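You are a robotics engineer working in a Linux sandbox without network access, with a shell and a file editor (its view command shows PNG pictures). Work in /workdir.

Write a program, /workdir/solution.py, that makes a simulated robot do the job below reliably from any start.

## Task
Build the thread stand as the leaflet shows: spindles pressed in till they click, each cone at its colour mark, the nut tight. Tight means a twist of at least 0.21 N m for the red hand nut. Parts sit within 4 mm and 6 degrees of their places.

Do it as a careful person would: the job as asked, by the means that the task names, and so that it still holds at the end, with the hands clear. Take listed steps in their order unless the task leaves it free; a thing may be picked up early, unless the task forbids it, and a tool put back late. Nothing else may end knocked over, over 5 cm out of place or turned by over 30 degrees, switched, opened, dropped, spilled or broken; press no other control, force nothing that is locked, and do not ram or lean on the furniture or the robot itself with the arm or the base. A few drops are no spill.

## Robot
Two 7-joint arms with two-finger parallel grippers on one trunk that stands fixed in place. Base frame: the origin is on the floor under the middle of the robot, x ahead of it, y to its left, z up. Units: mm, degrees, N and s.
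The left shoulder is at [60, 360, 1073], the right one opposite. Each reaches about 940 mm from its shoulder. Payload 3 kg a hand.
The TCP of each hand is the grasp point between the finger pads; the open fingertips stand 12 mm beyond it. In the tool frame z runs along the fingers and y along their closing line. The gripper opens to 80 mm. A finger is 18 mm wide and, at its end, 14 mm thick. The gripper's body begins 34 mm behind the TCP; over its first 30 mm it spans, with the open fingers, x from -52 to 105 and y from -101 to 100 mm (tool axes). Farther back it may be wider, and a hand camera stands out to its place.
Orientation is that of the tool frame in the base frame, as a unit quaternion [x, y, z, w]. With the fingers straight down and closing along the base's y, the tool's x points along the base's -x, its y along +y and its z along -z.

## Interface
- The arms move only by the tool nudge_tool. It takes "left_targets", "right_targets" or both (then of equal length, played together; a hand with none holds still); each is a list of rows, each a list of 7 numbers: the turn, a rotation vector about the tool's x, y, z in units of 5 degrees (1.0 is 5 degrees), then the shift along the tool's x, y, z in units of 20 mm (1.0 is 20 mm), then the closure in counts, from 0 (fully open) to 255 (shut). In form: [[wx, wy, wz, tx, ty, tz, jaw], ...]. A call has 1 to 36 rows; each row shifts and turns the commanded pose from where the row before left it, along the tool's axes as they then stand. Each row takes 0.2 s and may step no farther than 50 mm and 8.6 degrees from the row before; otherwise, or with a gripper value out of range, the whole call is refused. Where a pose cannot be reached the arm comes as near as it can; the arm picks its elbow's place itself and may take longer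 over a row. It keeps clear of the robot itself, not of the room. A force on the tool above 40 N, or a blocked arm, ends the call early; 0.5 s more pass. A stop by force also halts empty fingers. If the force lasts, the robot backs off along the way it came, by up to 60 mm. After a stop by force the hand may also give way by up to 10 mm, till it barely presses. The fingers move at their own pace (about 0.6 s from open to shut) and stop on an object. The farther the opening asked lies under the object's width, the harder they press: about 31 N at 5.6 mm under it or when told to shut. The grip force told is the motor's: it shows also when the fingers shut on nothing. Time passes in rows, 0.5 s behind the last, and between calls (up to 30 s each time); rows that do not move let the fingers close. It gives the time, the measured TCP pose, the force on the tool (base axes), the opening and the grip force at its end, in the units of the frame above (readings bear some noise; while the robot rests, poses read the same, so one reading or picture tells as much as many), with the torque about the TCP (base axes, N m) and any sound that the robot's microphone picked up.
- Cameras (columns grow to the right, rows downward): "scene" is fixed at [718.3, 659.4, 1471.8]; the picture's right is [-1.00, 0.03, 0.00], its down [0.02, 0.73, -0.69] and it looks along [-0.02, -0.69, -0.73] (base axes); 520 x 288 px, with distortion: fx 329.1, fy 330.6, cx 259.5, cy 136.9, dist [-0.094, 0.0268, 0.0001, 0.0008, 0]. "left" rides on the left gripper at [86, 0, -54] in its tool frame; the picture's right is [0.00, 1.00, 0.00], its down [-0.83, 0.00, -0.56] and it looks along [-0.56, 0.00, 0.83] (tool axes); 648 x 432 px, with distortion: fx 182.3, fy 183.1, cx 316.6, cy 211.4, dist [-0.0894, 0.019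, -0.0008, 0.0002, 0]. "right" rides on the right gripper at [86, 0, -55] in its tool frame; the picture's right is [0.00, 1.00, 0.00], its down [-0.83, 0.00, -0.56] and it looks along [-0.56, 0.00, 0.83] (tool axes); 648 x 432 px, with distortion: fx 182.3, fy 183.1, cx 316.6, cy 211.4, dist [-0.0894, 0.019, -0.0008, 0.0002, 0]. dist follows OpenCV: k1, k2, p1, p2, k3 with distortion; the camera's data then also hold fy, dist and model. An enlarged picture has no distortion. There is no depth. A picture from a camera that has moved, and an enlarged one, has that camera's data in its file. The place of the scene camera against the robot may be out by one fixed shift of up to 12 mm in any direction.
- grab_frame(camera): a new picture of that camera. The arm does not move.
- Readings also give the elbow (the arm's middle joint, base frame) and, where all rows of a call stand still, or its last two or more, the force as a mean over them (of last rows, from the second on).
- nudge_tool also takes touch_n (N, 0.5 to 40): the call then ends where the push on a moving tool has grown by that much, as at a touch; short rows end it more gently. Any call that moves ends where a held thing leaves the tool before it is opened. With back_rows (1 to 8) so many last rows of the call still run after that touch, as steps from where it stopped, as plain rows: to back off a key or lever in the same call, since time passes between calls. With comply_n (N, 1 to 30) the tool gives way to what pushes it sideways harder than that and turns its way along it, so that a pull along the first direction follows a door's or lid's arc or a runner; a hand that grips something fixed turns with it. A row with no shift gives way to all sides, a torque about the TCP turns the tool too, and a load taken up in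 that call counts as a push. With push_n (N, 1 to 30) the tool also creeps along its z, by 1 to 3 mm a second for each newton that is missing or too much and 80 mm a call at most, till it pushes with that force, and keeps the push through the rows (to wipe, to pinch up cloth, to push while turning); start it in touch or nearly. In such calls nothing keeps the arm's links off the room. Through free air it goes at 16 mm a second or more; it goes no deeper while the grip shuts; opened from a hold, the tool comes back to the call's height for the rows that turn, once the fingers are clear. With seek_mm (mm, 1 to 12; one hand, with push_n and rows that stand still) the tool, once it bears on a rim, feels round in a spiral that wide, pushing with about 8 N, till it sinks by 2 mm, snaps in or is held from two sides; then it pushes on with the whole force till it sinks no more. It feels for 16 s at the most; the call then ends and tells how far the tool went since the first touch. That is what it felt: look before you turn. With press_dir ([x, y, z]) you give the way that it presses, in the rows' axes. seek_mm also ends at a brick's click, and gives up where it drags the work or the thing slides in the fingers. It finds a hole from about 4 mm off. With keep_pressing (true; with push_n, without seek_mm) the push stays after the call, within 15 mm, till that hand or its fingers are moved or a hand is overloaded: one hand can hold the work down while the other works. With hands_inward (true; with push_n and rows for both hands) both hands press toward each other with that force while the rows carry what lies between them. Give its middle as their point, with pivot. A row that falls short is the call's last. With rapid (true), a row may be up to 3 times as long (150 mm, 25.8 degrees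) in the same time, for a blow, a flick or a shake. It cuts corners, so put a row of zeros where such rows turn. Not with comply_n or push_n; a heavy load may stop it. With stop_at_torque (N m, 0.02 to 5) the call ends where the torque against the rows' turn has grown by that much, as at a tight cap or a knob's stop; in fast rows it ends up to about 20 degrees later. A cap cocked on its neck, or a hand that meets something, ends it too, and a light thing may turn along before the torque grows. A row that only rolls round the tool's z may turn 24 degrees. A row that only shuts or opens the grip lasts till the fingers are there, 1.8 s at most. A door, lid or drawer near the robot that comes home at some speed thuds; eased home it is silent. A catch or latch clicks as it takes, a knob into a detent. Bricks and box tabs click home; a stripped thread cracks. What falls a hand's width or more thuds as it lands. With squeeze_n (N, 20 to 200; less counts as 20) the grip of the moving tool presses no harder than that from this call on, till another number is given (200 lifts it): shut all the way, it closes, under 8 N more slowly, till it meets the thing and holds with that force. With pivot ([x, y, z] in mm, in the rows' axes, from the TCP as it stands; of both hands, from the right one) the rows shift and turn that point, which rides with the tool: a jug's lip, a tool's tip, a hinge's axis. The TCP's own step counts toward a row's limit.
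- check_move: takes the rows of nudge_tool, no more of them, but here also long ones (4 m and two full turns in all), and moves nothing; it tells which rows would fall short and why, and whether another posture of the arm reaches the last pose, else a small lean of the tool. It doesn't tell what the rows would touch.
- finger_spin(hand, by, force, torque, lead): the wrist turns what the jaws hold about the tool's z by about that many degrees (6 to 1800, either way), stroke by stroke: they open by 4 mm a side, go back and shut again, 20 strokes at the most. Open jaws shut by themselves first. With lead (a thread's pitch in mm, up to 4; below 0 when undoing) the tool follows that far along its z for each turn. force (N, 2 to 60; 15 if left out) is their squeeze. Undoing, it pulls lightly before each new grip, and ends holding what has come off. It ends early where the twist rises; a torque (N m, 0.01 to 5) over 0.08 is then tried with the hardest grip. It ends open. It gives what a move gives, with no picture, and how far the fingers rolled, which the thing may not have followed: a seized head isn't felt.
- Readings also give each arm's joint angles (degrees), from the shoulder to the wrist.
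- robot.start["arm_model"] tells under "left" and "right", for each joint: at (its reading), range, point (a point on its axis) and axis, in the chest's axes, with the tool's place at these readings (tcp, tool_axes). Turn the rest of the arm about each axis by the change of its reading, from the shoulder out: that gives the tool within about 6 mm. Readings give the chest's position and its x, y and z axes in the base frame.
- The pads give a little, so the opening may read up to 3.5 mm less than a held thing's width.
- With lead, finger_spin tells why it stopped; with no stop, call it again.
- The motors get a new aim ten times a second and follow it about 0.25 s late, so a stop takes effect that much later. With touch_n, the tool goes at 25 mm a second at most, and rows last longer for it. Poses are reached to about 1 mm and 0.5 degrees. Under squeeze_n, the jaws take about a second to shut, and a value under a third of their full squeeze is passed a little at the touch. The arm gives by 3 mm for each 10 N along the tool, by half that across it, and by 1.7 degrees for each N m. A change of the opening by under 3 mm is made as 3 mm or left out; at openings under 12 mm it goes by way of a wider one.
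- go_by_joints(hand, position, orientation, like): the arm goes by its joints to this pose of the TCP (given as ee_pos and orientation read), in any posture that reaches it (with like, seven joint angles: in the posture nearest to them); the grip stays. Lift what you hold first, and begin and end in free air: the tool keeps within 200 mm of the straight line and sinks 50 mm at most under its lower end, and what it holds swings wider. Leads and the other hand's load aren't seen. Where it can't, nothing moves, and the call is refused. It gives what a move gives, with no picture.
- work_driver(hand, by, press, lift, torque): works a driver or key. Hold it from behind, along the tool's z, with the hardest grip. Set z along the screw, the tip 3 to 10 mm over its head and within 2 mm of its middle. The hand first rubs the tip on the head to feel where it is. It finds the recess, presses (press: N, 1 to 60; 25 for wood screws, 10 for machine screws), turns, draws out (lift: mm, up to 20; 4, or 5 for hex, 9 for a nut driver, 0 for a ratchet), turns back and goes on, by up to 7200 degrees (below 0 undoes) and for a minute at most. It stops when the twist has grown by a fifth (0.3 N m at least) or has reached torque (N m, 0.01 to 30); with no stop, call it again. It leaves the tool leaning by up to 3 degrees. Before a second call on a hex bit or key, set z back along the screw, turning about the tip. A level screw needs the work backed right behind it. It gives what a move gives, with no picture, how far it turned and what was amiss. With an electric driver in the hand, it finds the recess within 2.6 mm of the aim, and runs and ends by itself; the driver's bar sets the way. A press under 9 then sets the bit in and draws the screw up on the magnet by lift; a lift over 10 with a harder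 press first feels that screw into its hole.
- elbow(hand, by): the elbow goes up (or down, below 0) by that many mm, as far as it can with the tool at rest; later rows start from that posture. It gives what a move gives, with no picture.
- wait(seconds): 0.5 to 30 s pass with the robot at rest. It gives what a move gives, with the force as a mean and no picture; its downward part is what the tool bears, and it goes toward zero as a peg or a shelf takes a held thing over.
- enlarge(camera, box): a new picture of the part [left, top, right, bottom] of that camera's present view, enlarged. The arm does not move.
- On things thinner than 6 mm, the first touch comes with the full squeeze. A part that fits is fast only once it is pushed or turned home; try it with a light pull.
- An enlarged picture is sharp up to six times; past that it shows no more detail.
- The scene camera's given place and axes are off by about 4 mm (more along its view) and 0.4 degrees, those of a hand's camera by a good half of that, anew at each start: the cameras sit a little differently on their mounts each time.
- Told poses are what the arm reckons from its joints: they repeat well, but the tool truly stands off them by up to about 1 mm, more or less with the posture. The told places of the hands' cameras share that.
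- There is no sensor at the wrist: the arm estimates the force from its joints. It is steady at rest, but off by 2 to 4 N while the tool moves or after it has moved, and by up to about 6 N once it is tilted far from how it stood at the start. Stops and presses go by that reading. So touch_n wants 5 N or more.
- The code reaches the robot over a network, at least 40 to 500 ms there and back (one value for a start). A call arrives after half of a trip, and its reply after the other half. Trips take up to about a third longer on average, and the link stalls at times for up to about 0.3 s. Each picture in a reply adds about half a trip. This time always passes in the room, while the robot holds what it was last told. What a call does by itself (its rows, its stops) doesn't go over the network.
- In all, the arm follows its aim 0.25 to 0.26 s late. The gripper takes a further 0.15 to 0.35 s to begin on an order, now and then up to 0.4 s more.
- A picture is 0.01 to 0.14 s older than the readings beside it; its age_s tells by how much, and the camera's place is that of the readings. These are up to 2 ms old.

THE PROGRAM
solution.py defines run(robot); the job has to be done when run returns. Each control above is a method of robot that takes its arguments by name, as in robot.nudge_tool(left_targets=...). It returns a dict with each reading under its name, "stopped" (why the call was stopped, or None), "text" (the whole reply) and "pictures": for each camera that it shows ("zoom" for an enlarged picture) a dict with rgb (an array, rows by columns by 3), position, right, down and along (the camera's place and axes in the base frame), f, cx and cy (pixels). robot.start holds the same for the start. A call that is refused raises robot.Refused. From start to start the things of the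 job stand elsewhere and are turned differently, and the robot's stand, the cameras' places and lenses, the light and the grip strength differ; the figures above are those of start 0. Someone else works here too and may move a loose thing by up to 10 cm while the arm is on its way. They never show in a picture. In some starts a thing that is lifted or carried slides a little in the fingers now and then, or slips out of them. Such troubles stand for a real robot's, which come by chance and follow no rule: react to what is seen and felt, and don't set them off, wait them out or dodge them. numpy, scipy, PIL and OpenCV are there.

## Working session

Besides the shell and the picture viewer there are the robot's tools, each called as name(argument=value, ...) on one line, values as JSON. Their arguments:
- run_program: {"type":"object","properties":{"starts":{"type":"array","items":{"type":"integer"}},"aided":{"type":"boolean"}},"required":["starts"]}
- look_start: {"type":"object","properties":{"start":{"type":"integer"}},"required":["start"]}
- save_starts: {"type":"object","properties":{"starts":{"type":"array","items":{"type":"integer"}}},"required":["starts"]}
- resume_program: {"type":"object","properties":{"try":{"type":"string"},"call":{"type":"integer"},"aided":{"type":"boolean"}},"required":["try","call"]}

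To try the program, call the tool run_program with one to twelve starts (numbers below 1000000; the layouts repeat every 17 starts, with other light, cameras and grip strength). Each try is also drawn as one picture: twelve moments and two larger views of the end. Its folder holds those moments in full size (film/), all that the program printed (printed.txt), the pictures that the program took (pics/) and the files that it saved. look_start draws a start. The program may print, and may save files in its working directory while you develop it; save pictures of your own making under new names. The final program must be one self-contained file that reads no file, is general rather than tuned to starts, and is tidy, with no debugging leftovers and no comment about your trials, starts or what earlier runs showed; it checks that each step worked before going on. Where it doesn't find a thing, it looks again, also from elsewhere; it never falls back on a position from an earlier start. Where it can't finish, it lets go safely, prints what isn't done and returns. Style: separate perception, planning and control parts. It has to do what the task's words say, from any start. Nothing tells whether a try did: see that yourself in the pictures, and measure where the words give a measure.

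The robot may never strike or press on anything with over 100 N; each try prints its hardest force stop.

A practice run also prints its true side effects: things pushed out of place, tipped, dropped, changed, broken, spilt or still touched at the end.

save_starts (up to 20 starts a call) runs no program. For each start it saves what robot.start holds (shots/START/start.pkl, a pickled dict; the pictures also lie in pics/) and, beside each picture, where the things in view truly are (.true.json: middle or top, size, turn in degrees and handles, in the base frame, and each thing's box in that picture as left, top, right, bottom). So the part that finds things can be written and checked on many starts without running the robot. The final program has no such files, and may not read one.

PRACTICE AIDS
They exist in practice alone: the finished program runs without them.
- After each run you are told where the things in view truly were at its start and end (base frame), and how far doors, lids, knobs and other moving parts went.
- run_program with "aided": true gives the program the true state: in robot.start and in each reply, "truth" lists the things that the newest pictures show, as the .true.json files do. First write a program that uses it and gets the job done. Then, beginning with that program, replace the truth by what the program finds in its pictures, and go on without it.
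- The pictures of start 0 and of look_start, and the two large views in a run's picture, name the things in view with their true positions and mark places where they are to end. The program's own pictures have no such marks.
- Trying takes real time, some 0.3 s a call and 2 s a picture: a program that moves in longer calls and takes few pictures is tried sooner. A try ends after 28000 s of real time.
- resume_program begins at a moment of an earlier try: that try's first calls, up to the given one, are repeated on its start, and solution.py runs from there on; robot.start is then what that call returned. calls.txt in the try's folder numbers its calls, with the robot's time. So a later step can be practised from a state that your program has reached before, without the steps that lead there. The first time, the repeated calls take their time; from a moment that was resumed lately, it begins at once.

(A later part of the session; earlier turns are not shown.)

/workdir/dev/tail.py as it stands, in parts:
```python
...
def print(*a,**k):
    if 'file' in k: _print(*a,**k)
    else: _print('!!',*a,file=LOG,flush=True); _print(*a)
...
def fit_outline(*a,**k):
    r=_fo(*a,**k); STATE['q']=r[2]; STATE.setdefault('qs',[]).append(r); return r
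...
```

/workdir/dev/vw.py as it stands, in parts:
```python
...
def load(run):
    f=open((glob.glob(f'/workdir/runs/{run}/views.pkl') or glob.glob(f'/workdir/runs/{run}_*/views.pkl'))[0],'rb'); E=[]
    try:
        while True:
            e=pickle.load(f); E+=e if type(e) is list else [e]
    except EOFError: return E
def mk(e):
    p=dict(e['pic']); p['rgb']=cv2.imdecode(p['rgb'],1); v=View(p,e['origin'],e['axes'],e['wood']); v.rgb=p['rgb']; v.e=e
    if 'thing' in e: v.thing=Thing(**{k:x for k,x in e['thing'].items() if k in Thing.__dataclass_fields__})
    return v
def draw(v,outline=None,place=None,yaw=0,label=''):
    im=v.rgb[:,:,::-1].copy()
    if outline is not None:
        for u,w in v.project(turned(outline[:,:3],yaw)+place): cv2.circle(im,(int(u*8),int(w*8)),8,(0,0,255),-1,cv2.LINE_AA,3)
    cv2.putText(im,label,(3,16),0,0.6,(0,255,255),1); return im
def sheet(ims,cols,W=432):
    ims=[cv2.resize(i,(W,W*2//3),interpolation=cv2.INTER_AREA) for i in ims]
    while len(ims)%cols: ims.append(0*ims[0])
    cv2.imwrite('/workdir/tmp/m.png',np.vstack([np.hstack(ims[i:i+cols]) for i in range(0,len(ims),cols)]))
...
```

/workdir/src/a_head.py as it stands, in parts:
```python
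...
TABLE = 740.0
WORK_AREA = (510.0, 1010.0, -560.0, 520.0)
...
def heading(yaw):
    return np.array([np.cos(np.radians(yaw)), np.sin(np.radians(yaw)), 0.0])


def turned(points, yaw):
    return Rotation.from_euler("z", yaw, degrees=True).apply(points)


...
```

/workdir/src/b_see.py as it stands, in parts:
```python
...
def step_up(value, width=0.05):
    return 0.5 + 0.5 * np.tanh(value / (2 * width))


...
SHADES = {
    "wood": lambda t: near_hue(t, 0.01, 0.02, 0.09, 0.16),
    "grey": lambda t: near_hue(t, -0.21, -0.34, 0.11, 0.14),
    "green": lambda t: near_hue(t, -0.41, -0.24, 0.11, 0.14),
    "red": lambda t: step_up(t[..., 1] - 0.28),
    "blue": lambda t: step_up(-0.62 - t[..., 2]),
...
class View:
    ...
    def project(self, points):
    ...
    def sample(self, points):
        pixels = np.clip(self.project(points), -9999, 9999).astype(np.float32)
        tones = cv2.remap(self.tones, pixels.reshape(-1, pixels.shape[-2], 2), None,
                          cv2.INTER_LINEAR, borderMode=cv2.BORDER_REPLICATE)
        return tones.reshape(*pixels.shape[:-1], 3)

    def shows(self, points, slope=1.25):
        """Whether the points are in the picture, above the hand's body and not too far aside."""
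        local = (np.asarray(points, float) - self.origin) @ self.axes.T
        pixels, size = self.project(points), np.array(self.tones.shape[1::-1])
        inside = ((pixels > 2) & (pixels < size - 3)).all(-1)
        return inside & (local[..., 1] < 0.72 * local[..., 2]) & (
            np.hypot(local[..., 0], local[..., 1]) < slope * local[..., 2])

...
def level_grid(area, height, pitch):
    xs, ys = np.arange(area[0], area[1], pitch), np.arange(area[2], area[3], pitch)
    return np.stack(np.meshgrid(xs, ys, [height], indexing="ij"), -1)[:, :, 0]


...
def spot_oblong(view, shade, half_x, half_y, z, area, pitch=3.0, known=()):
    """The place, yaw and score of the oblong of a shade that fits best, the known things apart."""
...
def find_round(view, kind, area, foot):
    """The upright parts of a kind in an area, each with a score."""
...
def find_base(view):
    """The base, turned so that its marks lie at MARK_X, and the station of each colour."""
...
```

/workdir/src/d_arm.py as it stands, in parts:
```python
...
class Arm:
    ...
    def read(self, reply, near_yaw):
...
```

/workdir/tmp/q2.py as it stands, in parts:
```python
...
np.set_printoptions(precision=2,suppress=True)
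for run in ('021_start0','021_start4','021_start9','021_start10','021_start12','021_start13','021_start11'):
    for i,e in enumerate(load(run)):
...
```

```bash
cd /workdir && ls runs/022_start3; sed -n '59,62p' runs/022_start3/calls.txt | cut -c1-400; grep -rhn "out of reach" runs/0[01]*/printed.txt | head -5 | cut -c1-400; python3 dev/dg.py 022 | grep -v "fell short" | cut -c1-210 | uniq | head -120
```

```text
calls.txt
film
film.png
log.txt
pics
printed.txt
solution.py
state_03.pkl
state_07.pkl
state_11.pkl
state_12.pkl
state_19.pkl
views.pkl
59 164.4 s nudge_tool
60 168.5 s nudge_tool
61 173.6 s nudge_tool
62 177.2 s nudge_tool
## 022_start1 END 223 582.3 real 456 cpu 124
  spindle,-124 32 r grip 34.2 34.0 [844.3 -335.1 977.4 -28.7 -0.] ['heard: thud']
  spindle,-124 NOTE sabotage [844.3 -335.1 977.4 -28.7 -0.]
  spindle,-124 !! Trying again: dropped.
  spindle,-124 see 13 spindle [795.4 -117.3 763.] d None q 0.38 []
  spindle,-124 !! Trying again: the spindle is no longer where it was.
  spindle,-124 see 16 spindle [867.6 -388.3 745.] d None q 0.25 []
  spindle,-124 see 17 spindle [867.6 -388.3 745.] d None q 0.26 []
  spindle,-124 !! Trying again: the spindle is no longer where it was.
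  spindle,-124 NOTE fallen 20 fallen spindle [922. 49.8 740.] 96 q 0.45 False []
  spindle,-124 NOTE fallen 23 fallen spindle [937.4 -62.4 740.] 97 q 0.54 True []
  spindle,-124 NOTE fallen 25 fallen spindle [932.5 27.2 765.] 96 q 0.53 True []
  spindle,-124 held off [-4.8 -0.9  0. ] tilt 4
  spindle,-124 held off [-3.5  0.   0.2] tilt 4
  spindle,-124 see 31 spindle foot [-1.3 0.1 -88.3] d [-7.4 -0.3 0.] yaw 0.0 q 0.79 []
  spindle,-124 held off [-3.5  0.   0.2] tilt 4
  plate,-124 NOTE sabotage [716.6 -156.5 887.2 -4.1 15.1]
  plate,-124 !! Trying again: dropped.
  plate,-124 see 38 plate [795.4 -117.3 772.] d None q 0.18 []
  holder,-124 151 r grip 0.0 0.0 [622.9 82.3 895.2 37.3 0.1] ['heard: thud']
  holder,-124 NOTE sabotage [622.9 82.3 895.2 37.3 0.1]
  holder,-124 !! Trying again: dropped.
  holder,-124 see 48 seated holder [795.4 -117.3 782.] d None q 0.24 []
  holder,-124 NOTE fallen 50 fallen holder [552. 134.5 740.] 90 q 0.46 False [([546, -198, 14], 69, 95)]
  holder,-124 NOTE fallen 53 fallen holder [513. 289.5 740.] -29 q 0.58 True [([546, -198, 14], 69, 95)]
  holder,-124 RECOVER [('cone holder', [546, -198, 14], 69, 95)]
  holder,-124 NOTE posture left [5.7, 4.6, 6.7, 116.7, -9.9, 34.8, -160.7] [0.1 -0.3 -0.6 0.1 -0.2]
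  holder,-124 NOTE fallen 55 fallen holder [550. 151.5 740.] 0 q 0.49 False [([546, -198, 14], 69, 95)]
  holder,-124 !! Trying again: the fallen part is no longer where it was.
  holder,-124 NOTE fallen 58 fallen holder [552. 133.6 740.] 90 q 0.47 False [([546, -198, 14], 69, 95)]
  holder,-124 NOTE fallen 61 fallen holder [620. -327.8 740.] 45 q 0.41 False [([546, -198, 14], 69, 95)]
  holder,-124 187 l [959.5 26.9 885.2 -20.3 35.] e [-34.3 62.8 134.4 4.4 0.3] g 79.9 q67,5 ['left hand out of reach, approached as far as the arm can: row 11 (row 11: the arm is stretched; short by 33.0 m
  holder,-124 !! LOST the holder could not be fitted
  cone,-124,ye RECOVER [('cone holder', [546, -198, 14], 69, 95)]
  cone,-124,ye !! LOST the yellow cone could not be fitted
## 022_start2 END 561 1381.8 real 1089 cpu 383
  spindle,-124 32 r grip 34.5 34.3 [808.4 -256. 930.1 9.1 -0.2] ['heard: thud']
  spindle,-124 NOTE sabotage [808.4 -256. 930.1 9.1 -0.2]
  spindle,-124 !! Trying again: dropped.
  spindle,-124 see 13 spindle [799.9 -111.4 763.] d None q 0.38 []
  spindle,-124 !! Trying again: the spindle is no longer where it was.
  spindle,-124 see 16 spindle [843.5 -312.2 745.] d None q 0.23 []
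  spindle,-124 see 17 spindle [843.5 -312.2 745.] d None q 0.40 []
  spindle,-124 !! Trying again: the spindle is no longer where it was.
  spindle,-124 NOTE fallen 20 fallen spindle [936. -54. 740.] 102 q 0.49 False []
  spindle,-124 !! Trying again: the spindle is no longer where it was.
  spindle,-124 !! Trying again: no spindle is to be had.
  spindle,-124 !! LOST the spindle could not be fitted
  plate,-124 72 r grip 78.7 78.5 [750.1 -249.3 886. 8.3 -4.9] ['heard: thud']
  plate,-124 NOTE sabotage [750.1 -249.3 886. 8.3 -4.9]
  plate,-124 !! Trying again: dropped.
  plate,-124 see 27 plate [799.9 -111.4 772.] d None q 0.20 []
  plate,-124 RECOVER [('black cone plate', [677, -292, 745], -78, 180)]
  plate,-124 95 r [751.3 -126. 886.7 16.8 20.1] e [-74.6 -163.4 -0.8 -11.4 -0.3] g 0.0 q23,18 ['heard: thud', 'stopped in row 8 : the held thing left the tool
  plate,-124 !! Trying again: the plate slipped out of the fingers.
  plate,-124 see 34 plate [799.9 -111.4 772.] d None q 0.19 []
  plate,-124 RECOVER [('black cone plate', [674, -295, 745], -77, 180)]
  plate,-124 held off [-0.3  0.9  0. ] tilt 180
  plate,-124 see 38 spindle [799.9 -111.4 756.] d None q 0.39 []
  plate,-124 !! Trying again: the place for the plate is not where it was.
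  plate,-124 NOTE put back
  plate,-124 see 41 plate [799.9 -111.4 772.] d None q 0.18 []
  plate,-124 RECOVER [('black cone plate', [674, -294, 745], -76, 180)]
  plate,-124 held off [-0.4  0.2  0.2] tilt 180
  plate,-124 see 45 spindle [799.9 -111.4 756.] d None q 0.40 []
  plate,-124 !! Trying again: the place for the plate is not where it was.
  plate,-124 NOTE put back
  plate,-124 NOTE posture right [12.4, 4.5, 0, 116.8, -9.2, 34.4, -161.1] [0.1 0.3 0.3 -0.1 0.1]
  plate,-124 see 48 plate [799.9 -111.4 772.] d None q 0.18 []
  plate,-124 RECOVER [('black cone plate', [674, -294, 745], -70, 180)]
  plate,-124 held off [-0.4  0.2 -0.1] tilt 180
  plate,-124 see 52 spindle [799.9 -111.4 756.] d None q 0.40 []
  plate,-124 !! Trying again: the place for the plate is not where it was.
  plate,-124 NOTE put back
  plate,-124 see 55 plate [799.9 -111.4 772.] d None q 0.18 []
  plate,-124 RECOVER [('black cone plate', [675, -294, 745], -70, 180)]
  plate,-124 held off [0.  0.  0.6] tilt 180
  plate,-124 see 59 spindle [799.9 -111.4 756.] d None q 0.40 []
  plate,-124 !! Trying again: the place for the plate is not where it was.
  plate,-124 NOTE put back
  plate,-124 see 62 plate [799.9 -111.4 772.] d None q 0.18 []
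  plate,-124 RECOVER [('black cone plate', [676, -294, 745], -69, 180)]
  plate,-124 held off [-0.7  0.2  0.5] tilt 180
  plate,-124 see 66 spindle [799.9 -111.4 756.] d None q 0.40 []
  plate,-124 !! Trying again: the place for the plate is not where it was.
  plate,-124 NOTE put back
  plate,-124 see 69 plate [799.9 -111.4 772.] d None q 0.18 []
  plate,-124 RECOVER [('black cone plate', [677, -293, 745], -69, 180)]
  plate,-124 held off [ 0.2  0.8 -0.6] tilt 180
  plate,-124 see 73 spindle [799.9 -111.4 756.] d None q 0.40 []
  plate,-124 !! Trying again: the place for the plate is not where it was.
  plate,-124 NOTE put back
  plate,-124 NOTE posture right [11.2, 4.5, 1.1, 116.8, -9.1, 34.5, -161.4] [0. 0.6 0.3 0.1 0.1]
  plate,-124 see 76 plate [799.9 -111.4 772.] d None q 0.18 []
  plate,-124 RECOVER [('black cone plate', [677, -294, 745], -70, 180)]
  plate,-124 held off [-0.7  0.  -0.3] tilt 180
  plate,-124 see 80 spindle [799.9 -111.4 756.] d None q 0.40 []
  plate,-124 !! Trying again: the place for the plate is not where it was.
  plate,-124 NOTE put back
  plate,-124 see 83 plate [799.9 -111.4 772.] d None q 0.19 []
  plate,-124 RECOVER [('black cone plate', [677, -293, 745], -70, 180)]
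  plate,-124 held off [-1.   0.1 -0.3] tilt 180
  plate,-124 see 87 spindle [799.9 -111.4 756.] d None q 0.40 []
  plate,-124 !! Trying again: the place for the plate is not where it was.
  plate,-124 NOTE put back
  plate,-124 see 90 plate [799.9 -111.4 772.] d None q 0.18 []
  plate,-124 RECOVER [('black cone plate', [677, -294, 745], -70, 180)]
  plate,-124 held off [-0.4  0.3 -0.5] tilt 180
  plate,-124 see 94 spindle [799.9 -111.4 756.] d None q 0.39 []
  plate,-124 !! Trying again: the place for the plate is not where it was.
  plate,-124 NOTE put back
  plate,-124 see 97 plate [799.9 -111.4 772.] d None q 0.18 []
  plate,-124 RECOVER [('black cone plate', [676, -292, 745], -70, 180)]
  plate,-124 held off [-0.1  0.2  0.3] tilt 180
  plate,-124 see 101 spindle [799.9 -111.4 756.] d None q 0.41 []
  plate,-124 !! Trying again: the place for the plate is not where it was.
  plate,-124 !! LOST the plate could not be fitted
  plate,-124 NOTE put back
  holder,-124 337 r grip 54.3 54.1 [663.8 8.3 896. 31.1 -4.6] ['heard: thud']
  holder,-124 NOTE sabotage [663.8 8.2 895.9 31.1 -4.6]
```

```bash
cd /workdir && grep -n "survey\|see \|NOTE\|PICK" runs/022_start2/log.txt | sed -n '12,40p' | sed -E "s/  +/ /g" | cut -c1-150; W=640 python3 dev/vw.py 022_start2 2 10 15 17 20 33 35
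```

```text
39: survey 11 s4 p4 h4 c4 m1 b1 n1
41: survey 12 s4 p4 h4 c4 m1 b1 n1
43: see 13 spindle [ 799.9 -111.4 763. ] d None q 0.38 []
45:PICK spindle [ 853.5 -370.8 745. ] Grip(side='right', lean=25, behind=0, above=76) [ 853.5 -370.8 821. 0. 25. ] -> [ 799.9 -111.4 839. 16.8 25. ]
48: survey 14 s4 p4 h4 c4 m1 b1 n1
51:PICK spindle [ 843.5 -312.2 745. ] Grip(side='right', lean=25, behind=0, above=76) [ 843.5 -312.2 821. 5. 25. ] -> [ 799.9 -111.4 839. 16.8 25. ]
54: survey 15 s4 p4 h4 c4 m1 b1 n1
55: see 16 spindle [ 843.5 -312.2 745. ] d None q 0.23 []
56: see 17 spindle [ 843.5 -312.2 745. ] d None q 0.40 []
60: survey 18 s3 p4 h4 c4 m1 b1 n1
63: survey 19 s3 p4 h4 c4 m1 b1 n1
64:NOTE fallen 20 fallen spindle [936. -54. 740.] 102 q 0.49 False []
66: survey 21 s4 p4 h4 c4 m1 b1 n1
68:PICK spindle [ 853.5 -371. 745. ] Grip(side='right', lean=25, behind=0, above=76) [ 853.5 -371. 821. 0. 25. ] -> [ 799.9 -111.4 839. 16.8 25. ]
71: survey 22 s4 p4 h4 c4 m1 b1 n1
93:PICK plate [ 751.5 -296.7 740. ] Grip(side='right', lean=20, behind=1, above=16.5) [ 750.5 -296.8 756.5 5. 20. ] -> [ 798.9 -111.7 788.5 16.8 20. ]
96: survey 23 s4 p4 h4 c4 m1 b1 n1
97: see 24 plate [ 751.2 -298.3 740. ] d [-0.9 -0.3 0. ] yaw 0.0 q 0.74 [([750.0, -298.0], [740.0, 750.0], -72.0, 0)]
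106:NOTE sabotage [ 750.1 -249.3 886. 8.3 -4.9]
110: survey 25 s4 p3 h4 c4 m1 b1 n1
112: survey 26 s4 p3 h4 c4 m1 b1 n1
114: see 27 plate [ 799.9 -111.4 772. ] d None q 0.20 []
117: survey 28 s4 p3 h4 c4 m1 b1 n1
120: survey 29 s4 p4 h4 c4 m1 b1 n1
122:PICK plate [ 678.8 -290.5 740. ] Grip(side='right', lean=20, behind=1, above=16.5) [ 677.8 -290.6 756.5 5. 20. ] -> [ 798.9 -111.7 788.5 16.8 20. 
125: survey 30 s4 p4 h4 c4 m1 b1 n1
126: see 31 plate [ 677.6 -292.3 740. ] d [-0.5 -0.3 0. ] yaw 0.0 q 0.74 [([677.0, -292.0], [740.0, 750.0], -78.0, 180)]
135: survey 32 s4 p4 h4 c4 m1 b1 n1
137: survey 33 s4 p4 h4 c4 m1 b1 n1
```

View /workdir/tmp/m.png

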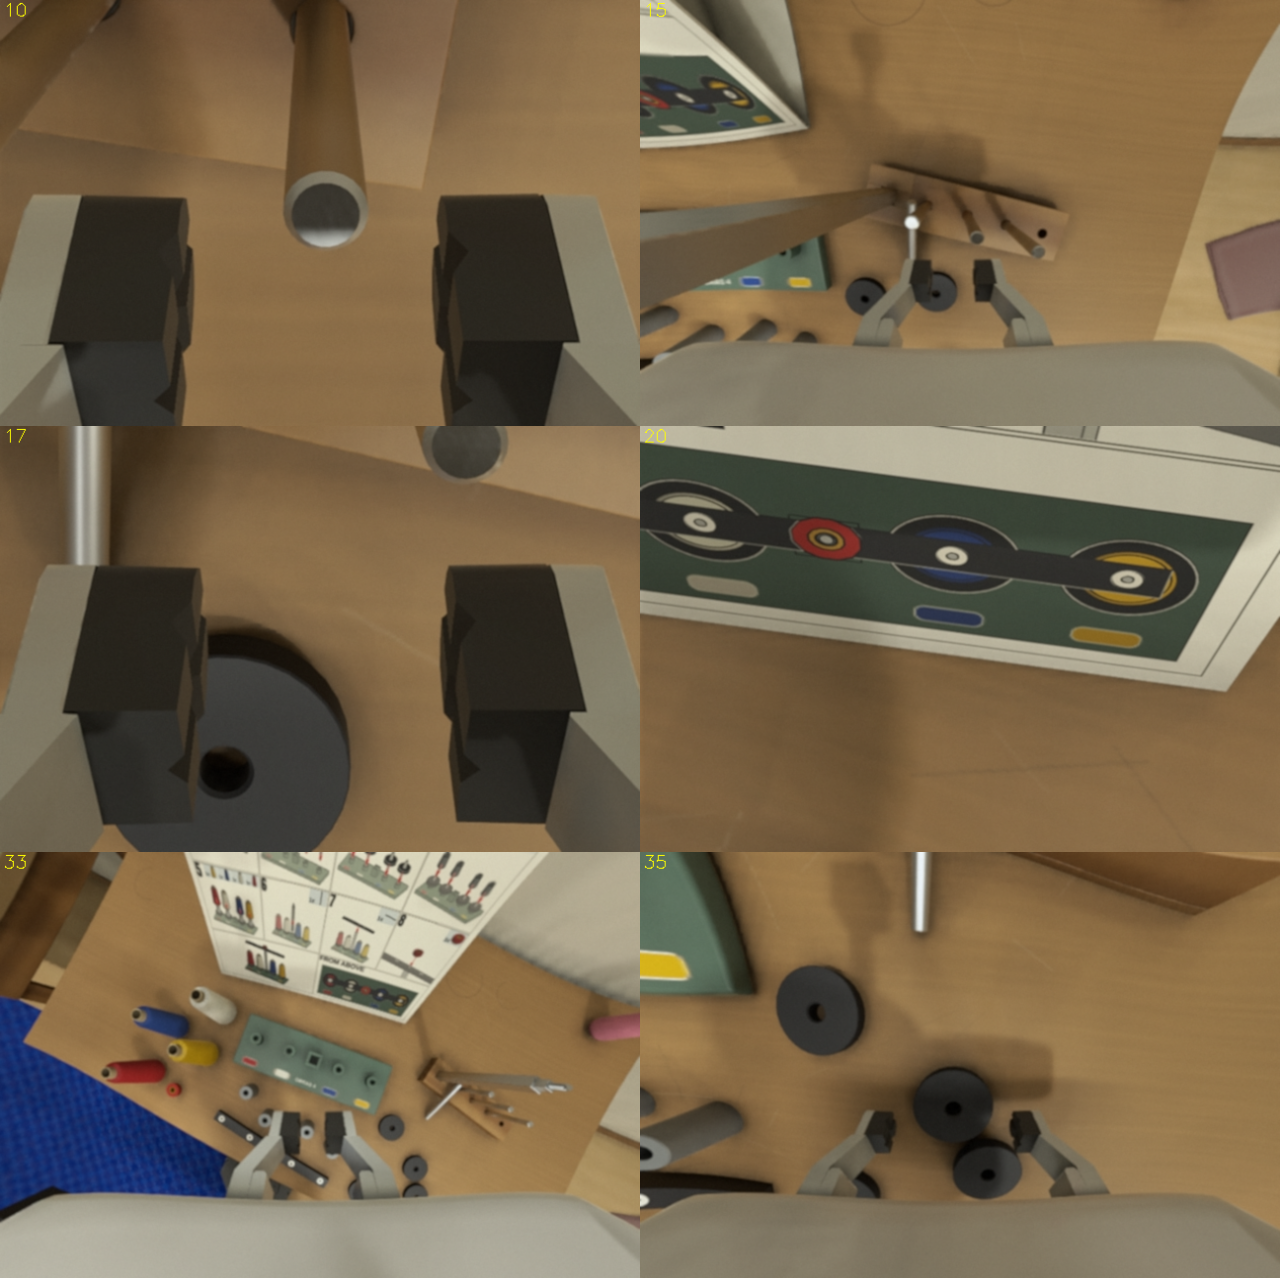

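```bash
cd /workdir && python3 dev/dg.py 022_start3 022_start5 022_start6 022_start7 | grep -v "fell short\|heard: thud\|dropped\|d None q 0.[123]" | cut -c1-230 | uniq | head -70
```

```text
## 022_start3 END 166 558.6 real 445 cpu 141
  spindle,-124 31 r [813. -288.1 976.6 -26.7 25.] e [17.6 -140. -1.5 -18.4 0.1] g 0.0 q37,-6 ['stopped in row 6 : the held thing left the tool
  spindle,-124 !! Trying again: the spindle slipped out of the fingers.
  spindle,-124 see 13 spindle [819.3 -127.1 763.] d None q 0.43 []
  spindle,-124 NOTE fallen 15 fallen spindle [1000. -50. 740.] 90 q 0.49 False []
  spindle,-124 NOTE fallen 20 fallen spindle [1002. -102. 740.] 90 q 0.43 False []
  spindle,-124 NOTE fallen 23 fallen spindle [999.4 -57.4 740.] -87 q 0.61 True []
  spindle,-124 60 r [962.3 -69.3 905. 17.8 35.] e [-35.9 -53.4 144.3 -4.9 -1.9] g 14.0 q68,20 ['right hand out of reach, approached as far as the arm can: row 15 (row 15: the arm is stretched; short by 27.
  spindle,-124 !! LOST the spindle could not be fitted
  plate,-124 !! LOST the plate could not be fitted
  holder,-124 113 r [712. 118.5 871. 35. 20.] e [-33.9 -142.4 489.4 -15.7 -1.5] g 44.2 q40,43 ['right hand out of reach, approached as far as the arm can: row 21 (row 21: the arm is stretched; short by 35
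  holder,-124 115 r [712. 118.5 871. 35. 20.] e [-35. -142.9 490.9 -15.7 -1.5] g 44.2 q39,43 ['right hand out of reach, approached as far as the arm can: row 2 (row 2: the arm is stretched; short by 37.0 
  holder,-124 117 r [712. 118.5 871. 35. 20.] e [-36.2 -143.8 492.5 -15.7 -1.6] g 44.2 q36,36 ['right hand out of reach, approached as far as the arm can: row 2 (row 2: the arm is stretched; short by 38.0
  holder,-124 119 r [712. 118.5 871. 35. 20.] e [-36.8 -144.4 493.5 -15.7 -1.6] g 44.2 q36,36 ['right hand out of reach, approached as far as the arm can: row 2 (row 2: the arm is stretched; short by 38.0
  holder,-124 121 r [712. 118.5 871. 35. 20.] e [-37.5 -146.7 495.5 -16.2 -1.6] g 44.2 q35,27 ['right hand out of reach, approached as far as the arm can: row 2 (row 2: the arm is stretched; short by 38.0
  holder,-124 123 r [712. 118.5 871. 35. 20.] e [-38. -147.3 497.1 -16.2 -1.6] g 44.2 q35,27 ['right hand out of reach, approached as far as the arm can: row 2 (row 2: the arm is stretched; short by 38.0 
  holder,-124 125 r [712. 118.5 871. 35. 20.] e [-39.8 -148.7 499.3 -16.2 -1.6] g 44.2 q35,27 ['right hand out of reach, approached as far as the arm can: row 2 (row 2: the arm is stretched; short by 35.0
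  holder,-124 127 r [712. 118.5 871. 35. 20.] e [-41.4 -149.6 501.4 -16.2 -1.6] g 44.2 q34,23 ['right hand out of reach, approached as far as the arm can: row 2 (row 2: the arm is stretched; short by 35.0
  holder,-124 129 r [712. 118.5 871. 35. 20.] e [-42. -151. 503.3 -16.8 -1.6] g 44.2 q35,22 ['right hand out of reach, approached as far as the arm can: row 2 (row 2: the arm is stretched; short by 35.0 m
  holder,-124 131 r [712. 118.5 871. 35. 20.] e [-43.5 -152.7 505.5 -16.8 -1.6] g 44.2 q33,17 ['right hand out of reach, approached as far as the arm can: row 2 (row 2: the arm is stretched; short by 36.0
  holder,-124 133 r [712. 118.5 871. 35. 20.] e [-44.1 -153. 506.9 -16.8 -1.6] g 44.2 q35,16 ['right hand out of reach, approached as far as the arm can: row 2 (row 2: the arm is stretched; short by 36.0 
  holder,-124 135 r [712. 118.5 871. 35. 20.] e [-45.1 -154.1 508. -16.8 -1.6] g 44.2 q34,16 ['right hand out of reach, approached as far as the arm can: row 2 (row 2: the arm is stretched; short by 36.0 
  holder,-124 !! LOST the holder could not be fitted
  cone,-124,ye NOTE sabotage [778.5 223.5 959.4 -10.3 15.3]
  cone,-124,ye !! LOST the yellow cone could not be fitted
## 022_start5 END 278 655.7 real 475 cpu 111
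  spindle,-124 NOTE sabotage [765.4 -107.1 945.4 21.2 -0.3]
  spindle,-124 see 13 spindle [789.4 -97.5 763.] d None q 0.42 []
  spindle,-124 NOTE fallen 15 fallen spindle [694. -338.8 740.] 60 q 0.37 False []
  spindle,-124 NOTE fallen 18 fallen spindle [596. 318.3 740.] 60 q 0.32 False []
  spindle,-124 NOTE fallen 21 fallen spindle [692. -338. 740.] 60 q 0.37 False []
  spindle,-124 NOTE fallen 26 fallen spindle [562. -318. 740.] 126 q 0.42 False []
  spindle,-124 NOTE fallen 29 fallen spindle [704. -331.5 740.] 45 q 0.40 False []
  spindle,-124 NOTE fallen 32 fallen spindle [690. -340.2 740.] 63 q 0.36 False []
  spindle,-124 NOTE fallen 36 fallen spindle [670. -340. 740.] 63 q 0.39 False []
  plate,-124 NOTE sabotage [587. -206.8 885.8 -10.2 14.9]
  holder,-124 NOTE sabotage [714.1 -94.6 895.6 -35.8 10.2]
  holder,-124 RECOVER [('cone holder', [653, -151, 754], -48, 95)]
  cone,-124,ye NOTE sabotage [697.7 235.3 910. 25.2 4.9]
  cone,-124,ye NOTE fallen 68 yellow fallen cone [736.1 253.1 740.] 25 q 0.76 True [([653, -151, 754], -48, 95), ([733, 252, 763], -62, 95)]
  cone,-124,ye RECOVER [('cone holder', [653, -151, 754], -48, 95), ('yellow thread cone', [733, 252, 763], -62, 95)]
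  cone,-124,ye NOTE fallen 70 yellow fallen cone [736.2 253.2 740.] 25 q 0.76 True [([653, -151, 754], -48, 95), ([733, 252, 763], -62, 95)]
  cone,-124,ye NOTE take yellow fallen cone Grip(side='left', lean=np.float64(0.0), behind=27, above=np.float64(29.412164681953954)) [711.7 241.7 769.4 45.2 0.] -> fallen cone [560. 343. 769.4 90. 0.] 77
  cone,-124,ye NOTE fallen 72 yellow fallen cone [562. 363.9 740.] 85 q 0.73 True [([653, -151, 754], -48, 95), ([562, 361, 763], -2, 95)]
  cone,-124,ye NOTE take yellow fallen cone Grip(side='left', lean=71.5, behind=0, above=80.0) [564.1 389.8 759.3 85.2 -24.] -> cone [670. 230. 820. 50. 71.5] 56
## 022_start6 END 440 985.7 real 779 cpu 249
  spindle,-124 NOTE sabotage [801.7 -206.1 945.1 -1.6 -0.2]
  spindle,-124 43 r [959.7 -200.6 905. 10.1 35.] e [-4. -0. 45.9 -0.2 -0.1] g 14.1 q75,13 ['right hand out of reach, approached as far as the arm can: row 9 (row 9: the arm is stretched; short by 4.0 mm an
  spindle,-124 44 r [700. -480. 1050. -20. 20.] e [251.2 279.6 -13.8 29.9 15.1] g 14.1 q67,6 ['right hand out of reach, approached as far as the arm can: row 4 (row 4: the arm is stretched; short by 24.0 m
  spindle,-124 NOTE fallen 16 fallen spindle [604. 327.6 740.] 72 q 0.28 False []
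  spindle,-124 51 r [690. -230. 1010. 0. 25.] e [260.6 33.8 25.9 10.3 10.] g 14.1 q70,6 ['right hand out of reach, approached as far as the arm can: row 2 (row 2: the arm is stretched; short by 33.0 mm and
  spindle,-124 52 r [700. -480. 1050. -20. 20.] e [250.6 283.6 -14.2 30.3 15.] g 14.1 q70,6 ['right hand out of reach, approached as far as the arm can: row 2 (row 2: the arm is stretched; short by 38.0 mm
  spindle,-124 NOTE fallen 19 fallen spindle [602. 322.8 740.] 72 q 0.29 False []
  spindle,-124 59 r [690. -230. 1010. 0. 25.] e [260.7 37.2 25.3 10.4 10.4] g 14.1 q70,5 ['right hand out of reach, approached as far as the arm can: row 2 (row 2: the arm is stretched; short by 35.0 mm an
  spindle,-124 60 r [700. -480. 1050. -20. 20.] e [250.6 286.6 -13.6 30.4 15.3] g 14.1 q70,5 ['right hand out of reach, approached as far as the arm can: row 2 (row 2: the arm is stretched; short by 38.0 m
  spindle,-124 NOTE fallen 22 fallen spindle [602. 324.8 740.] 72 q 0.28 False []
  spindle,-124 67 r [690. -230. 1010. 0. 25.] e [260.1 46.3 25.3 11.4 10.8] g 14.1 q68,2 ['right hand out of reach, approached as far as the arm can: row 2 (row 2: the arm is stretched; short by 30.0 mm an
  spindle,-124 68 r [700. -480. 1050. -20. 20.] e [250. 296.4 -13. 31.4 15.8] g 14.1 q68,2 ['right hand out of reach, approached as far as the arm can: row 2 (row 2: the arm is stretched; short by 38.0 mm 
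  spindle,-124 NOTE fallen 25 fallen spindle [604. 329.2 740.] 72 q 0.29 False []
  spindle,-124 75 r [690. -230. 1010. 0. 25.] e [259.2 55.6 27. 12.3 11.3] g 14.1 q69,1 ['right hand out of reach, approached as far as the arm can: row 2 (row 2: the arm is stretched; short by 30.0 mm and
  spindle,-124 76 r [700. -480. 1050. -20. 20.] e [249.1 305.5 -12.6 32.3 16.3] g 14.1 q69,1 ['right hand out of reach, approached as far as the arm can: row 2 (row 2: the arm is stretched; short by 38.0 m
  spindle,-124 NOTE posture left [13.4, 4.5, -1.1, 116.9, -9.4, 34.5, -161] [-0.1 -0.1 0.2 0. 0.1]
  spindle,-124 NOTE fallen 28 fallen spindle [604. 330.7 740.] 72 q 0.28 False []
  spindle,-124 85 r [690. -230. 1010. 0. 25.] e [258.4 64.5 26.9 12.7 11.8] g 14.1 q68,0 ['right hand out of reach, approached as far as the arm can: row 2 (row 2: the arm is stretched; short by 30.0 mm an
  spindle,-124 !! LOST the spindle could not be fitted
  spindle,-124 86 r [700. -480. 1050. -20. 20.] e [248.3 314.5 -12.3 32.7 16.8] g 14.1 q68,0 ['right hand out of reach, approached as far as the arm can: row 2 (row 2: the arm is stretched; short by 38.0 m
  plate,-124 88 r [730.2 -215.3 800.4 10. 20.] e [217. 62. 238.2 4.1 17.6] g 69.2 q67,0 ['right hand out of reach, approached as far as the arm can: row 2 (row 2: the arm is stretched; short by 25.0 mm a
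  plate,-124 90 r [730.2 -215.3 800.4 10. 20.] e [217.3 62. 240.3 4.1 17.6] g 69.2 q68,0 ['right hand out of reach, approached as far as the arm can: row 2 (row 2: the arm is stretched; short by 34.0 mm 
  plate,-124 92 r [730.2 -215.3 800.4 10. 20.] e [217. 62.1 241.5 4. 17.6] g 69.2 q68,0 ['right hand out of reach, approached as far as the arm can: row 2 (row 2: the arm is stretched; short by 35.0 mm a
  plate,-124 94 r [730.2 -215.3 800.4 10. 20.] e [217.4 63. 244.6 4. 18.] g 69.2 q67,0 ['right hand out of reach, approached as far as the arm can: row 2 (row 2: the arm is stretched; short by 34.0 mm an
```

```bash
cd /workdir && cat > tmp/v1.py <<'E'
import sys; sys.argv=['x']
exec(open('/workdir/dev/vw.py').read())
ims=[]
for s,i in ((1,11),(3,12),(5,12),(6,12),(7,12),(1,12)):
    v=mk(load('022_start%d'%s)[i]); v.rgb=v.rgb[40:340,100:550]; ims.append(draw(v,label='s%d v%d'%(s,i)))
sheet(ims,2,660)
E
python3 tmp/v1.py
```

```text
(no output)
```

View /workdir/tmp/m.png

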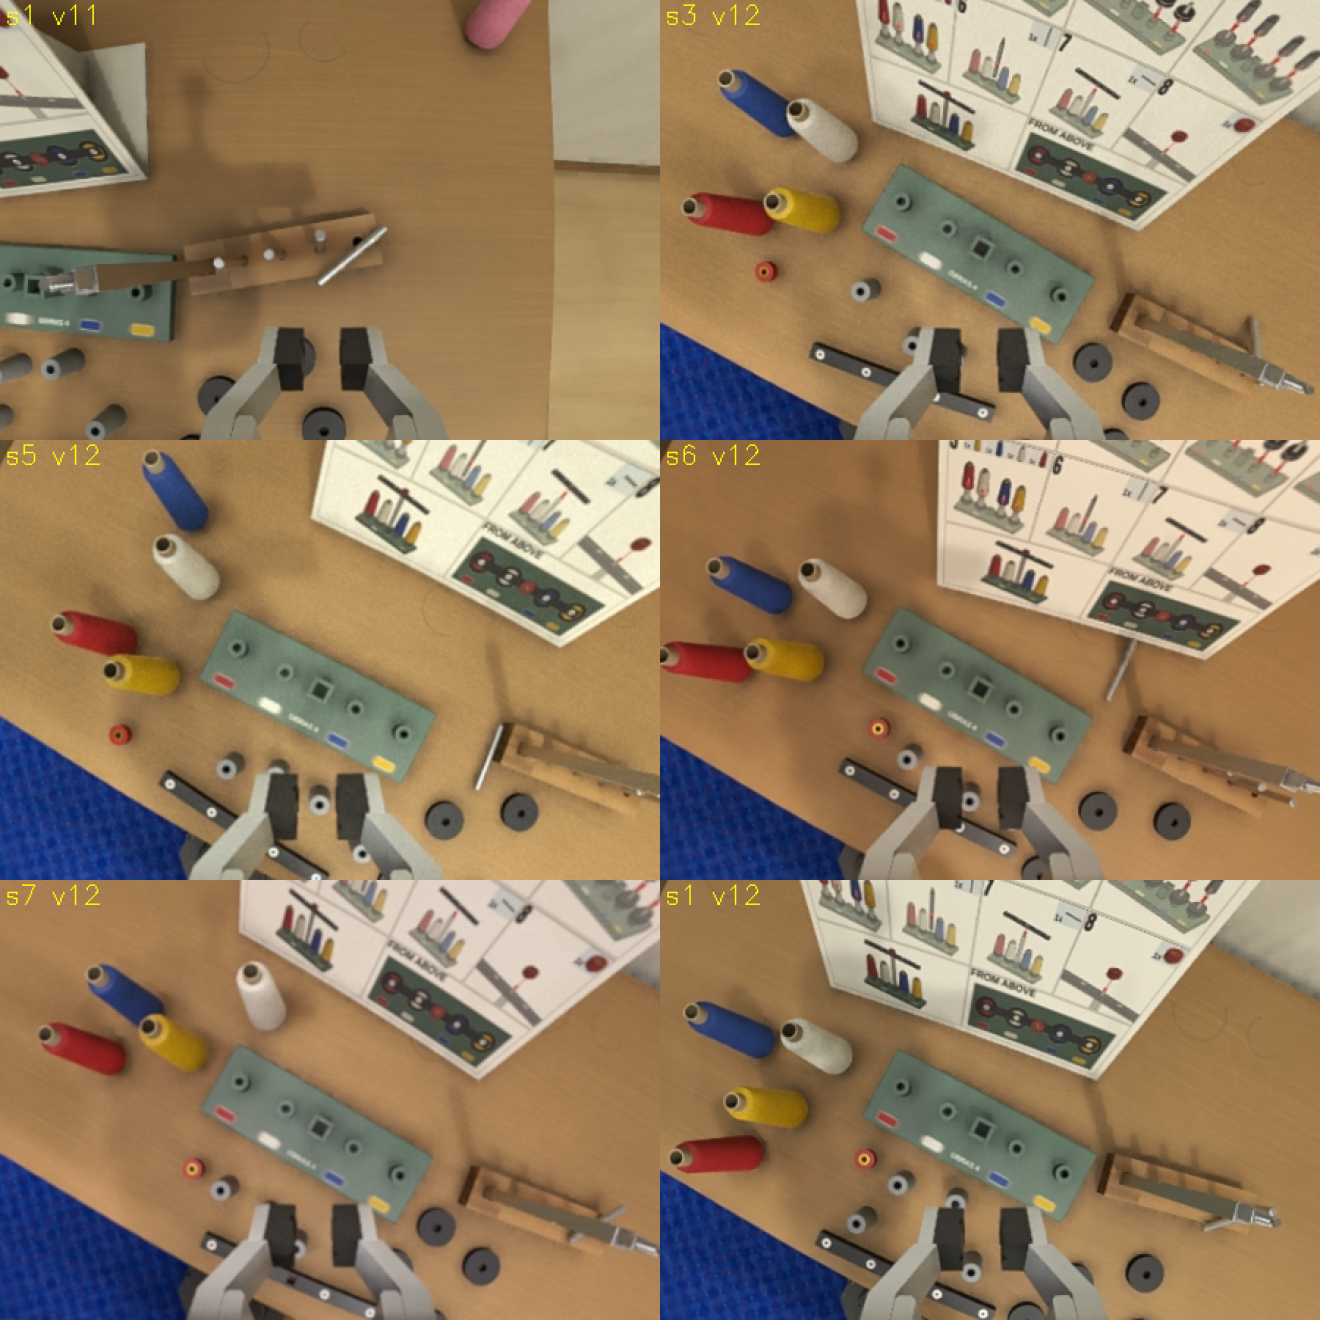

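```bash
cd /workdir && python3 - <<'E'
import json,glob
for n in range(17):
    T={}
    for f in glob.glob(f'shots/{n}/pics/*.true.json'):
        for t in json.load(open(f))['things']: T[t['name']]=t
    if n==0: print(list(T)); print([t for k,t in T.items() if 'leaf' in k or 'table' in k or 'rack' in k])
    L=[t for k,t in T.items() if 'leaf' in k]; b=T['stand base']
    print(n,b['centre'],b['yaw'],[(t['centre'],t['yaw'],t['tilt']) for t in L])
E
```

```text
['stand base', 'black cone plate', 'cone holder', 'red thread cone', 'white thread cone', 'blue thread cone', 'yellow thread cone', 'square mast', 'thread guide bar', 'spindle']
[]
0 [803.0, 13.0, 762.0] -90.0 []
1 [789.0, 7.0, 762.0] -91.0 []
2 [777.0, 11.0, 762.0] -84.0 []
3 [822.0, -3.0, 762.0] -96.0 []
4 [816.0, 12.0, 762.0] -101.0 []
5 [779.0, 26.0, 762.0] -89.0 []
6 [800.0, 20.0, 762.0] -93.0 []
7 [770.0, 7.0, 762.0] -93.0 []
8 [811.0, 9.0, 762.0] -80.0 []
9 [797.0, 15.0, 762.0] -80.0 []
10 [772.0, 19.0, 762.0] -90.0 []
11 [802.0, 17.0, 762.0] -89.0 []
12 [777.0, 8.0, 762.0] -93.0 []
13 [785.0, 22.0, 762.0] -83.0 []
14 [793.0, 6.0, 762.0] -102.0 []
15 [761.0, 22.0, 762.0] -92.0 []
16 [760.0, 21.0, 762.0] -92.0 []
```

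```bash
cd /workdir && cat > tmp/v2.py <<'E'
import sys; sys.argv=['x']
exec(open('/workdir/dev/vw.py').read())
ims=[]
for r in ('022_start1','022_start3','022_start6','021_start4','021_start9','021_start12'):
    E=load(r); v=mk(E[3])
    g=level_grid((450,1150,-650,450),TABLE,2.0)[::-1,::-1]
    px=v.project(g).astype(np.float32); im=cv2.remap(v.rgb[:,:,::-1].copy(),px,None,cv2.INTER_LINEAR); im[~v.shows(g,1.8)]//=3
    for x in range(500,1150,100): cv2.putText(im,str(x),(0,(1150-x)//2),0,0.4,(0,255,255)); im[(1150-x)//2,::6]=(0,255,255)
    for y in range(-600,450,200): cv2.putText(im,str(y),((450-y)//2,345),0,0.4,(0,255,255)); im[::6,(450-y)//2]=(0,255,255)
    ims.append(im)
cv2.imwrite('tmp/m.png',np.vstack([np.hstack(ims[i:i+2]) for i in (0,2,4)]))
E
python3 tmp/v2.py
```

```text
(no output)
```

View /workdir/tmp/m.png

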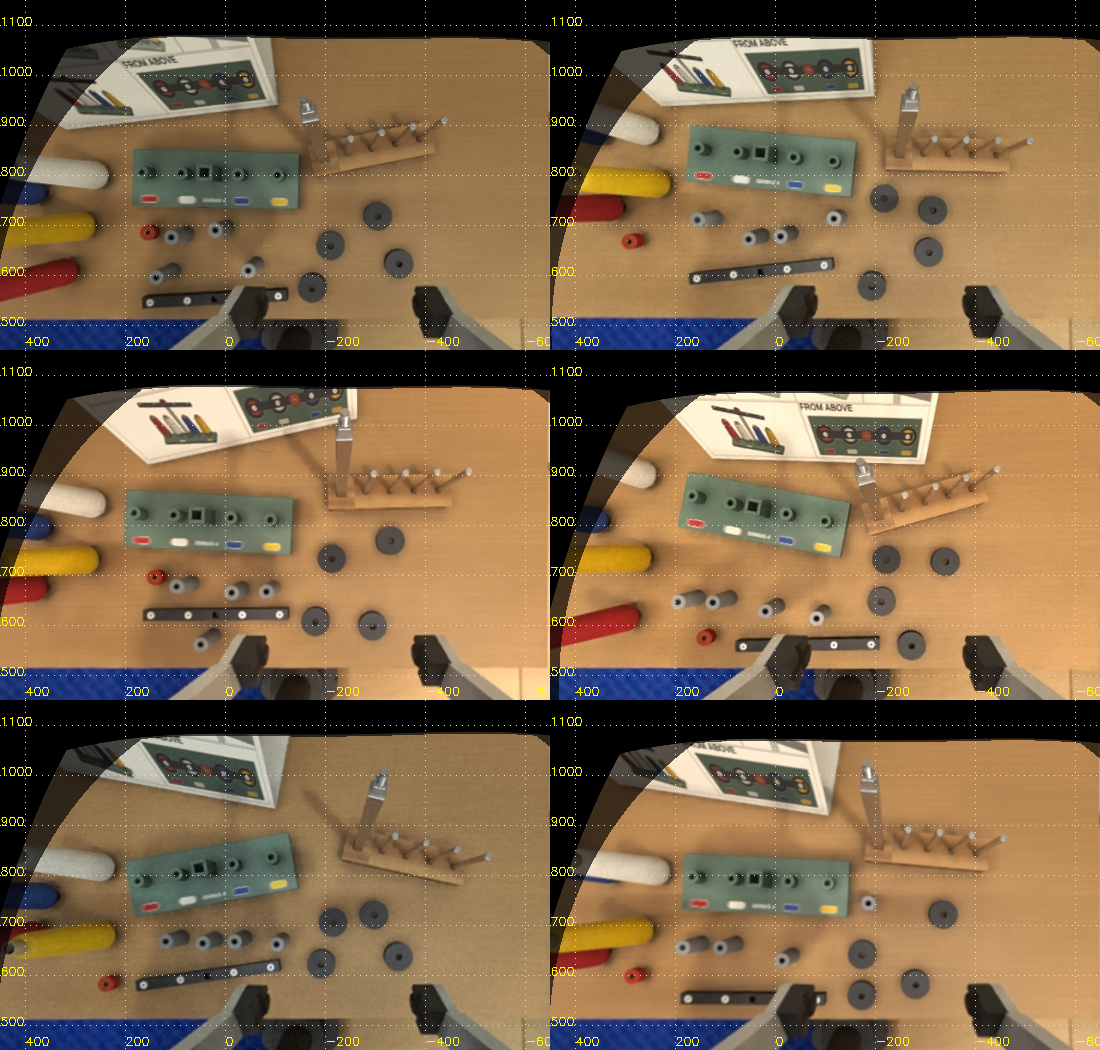

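```bash
cd /workdir && cat > tmp/v3.py <<'E'
import sys; sys.argv=['x']
exec(open('/workdir/dev/vw.py').read())
SHADES['paper']=lambda t: step_up(-0.1-t[...,2])
ims=[]
for r in sorted(glob.glob('runs/02[12]_start*')):
    r=r[5:]; E=load(r); V=[mk(E[i]) for i in (4,5)]
    out=[]
    for v in V:
        base=find_base(v); known=[base[0]] if base else []
        known+=[t for t,_ in find_round(v,'cone',WORK_AREA,TABLE)]
        p,yaw,sc=spot_oblong(v,'paper',40,215,0,(850,1110,-420,420),5.0,known)
        p=p-40*heading(yaw)
        foot=np.array([(0,y,0,1,0,0,1) for y in np.linspace(-190,190,40)])
        p,yaw,q=fit_outline(v,foot,p,yaw,15,4); out.append('%s %.1f s%.2f q%.2f'%(p.round(),yaw,sc,q))
    best=[]
    for sl in range(5,45,2):
        u,w=np.meshgrid(np.arange(-150,150,3.),np.arange(10,150,3.))
        pts=p+turned(np.c_[w.ravel()*np.sin(np.radians(sl)),u.ravel(),w.ravel()*np.cos(np.radians(sl))],yaw)
        a,b=[v.sample(pts[None])[0,:,0] for v in V]; best.append((np.corrcoef(a,b)[0,1].round(2),sl))
    print(r,out,max(best),[e['side'] for e in E[4:6]])
    u,w=np.meshgrid(np.arange(300,-300,-2.),np.arange(360,-20,-2.)); sl=max(best)[1]
    pts=(p+turned(np.c_[w.ravel()*np.sin(np.radians(sl)),u.ravel(),w.ravel()*np.cos(np.radians(sl))],yaw)).reshape(*u.shape,3)
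    ims.append(cv2.remap(v.rgb[:,:,::-1].copy(),v.project(pts).astype(np.float32),None,cv2.INTER_LINEAR))
cv2.imwrite('tmp/m.png',np.vstack([np.hstack(ims[i:i+4]) for i in (0,4,8)]))
E
python3 tmp/v3.py
```

```text
021_start0 ['[943. 133. 740.] -16.3 s0.50 q0.73', '[861. -92. 740.] -0.2 s0.08 q0.61'] (np.float64(0.29), 13) ['right', 'left']
021_start10 ['[1011.   14.  740.] -2.7 s0.50 q0.41', '[ 825. -107.  740.] -4.0 s0.00 q0.24'] (np.float64(0.42), 9) ['right', 'left']
021_start11 ['[1031.   25.  740.] 0.0 s0.48 q0.27', '[ 825. -103.  740.] -1.2 s0.06 q0.19'] (np.float64(0.36), 37) ['right', 'left']
021_start12 ['[1027.   86.  740.] -2.7 s0.48 q0.16', '[ 829. -104.  740.] -2.7 s0.01 q0.64'] (np.float64(0.43), 27) ['right', 'left']
021_start13 ['[1025.   86.  740.] -3.3 s0.47 q0.39', '[ 818. -115.  740.] 1.7 s0.01 q0.22'] (np.float64(0.23), 37) ['right', 'left']
021_start4 ['[1015.  107.  740.] -2.0 s0.52 q0.31', '[ 824. -109.  740.] -4.5 s0.17 q0.20'] (np.float64(0.33), 43) ['right', 'left']
021_start8 ['[1040.   72.  740.] -2.7 s0.49 q0.61', '[ 837. -103.  740.] 4.3 s0.11 q0.22'] (np.float64(0.19), 43) ['right', 'left']
021_start9 ['[1018.   98.  740.] -4.7 s0.50 q0.32', '[ 834. -119.  740.] 3.3 s0.03 q0.21'] (np.float64(0.25), 41) ['right', 'left']
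022_start1 ['[1043.  103.  740.] -2.0 s0.51 q0.45', '[ 845. -101.  740.] -1.0 s0.01 q0.60'] (np.float64(0.49), 15) ['right', 'left']
022_start2 ['[1045.  109.  740.] 1.7 s0.49 q0.42', '[ 807. -117.  740.] 0.0 s0.01 q0.23'] (np.float64(0.31), 41) ['right', 'left']
022_start3 ['[1019.   33.  740.] 1.7 s0.48 q0.60', '[839. -94. 740.] 0.0 s0.20 q0.20'] (np.float64(0.16), 5) ['right', 'left']
022_start5 ['[1013.  -64.  740.] 2.0 s0.51 q0.80', '[ 837. -116.  740.] -1.0 s0.01 q0.26'] (np.float64(0.48), 43) ['right', 'left']
022_start6 ['[1024.  -25.  740.] 4.3 s0.47 q0.33', '[855. -91. 740.] -2.7 s0.07 q0.51'] (np.float64(0.42), 29) ['right', 'left']
022_start7 ['[1043.  100.  740.] -2.7 s0.51 q0.37', '[ 823. -119.  740.] -3.0 s0.01 q0.63'] (np.float64(0.39), 41) ['right', 'left']
```

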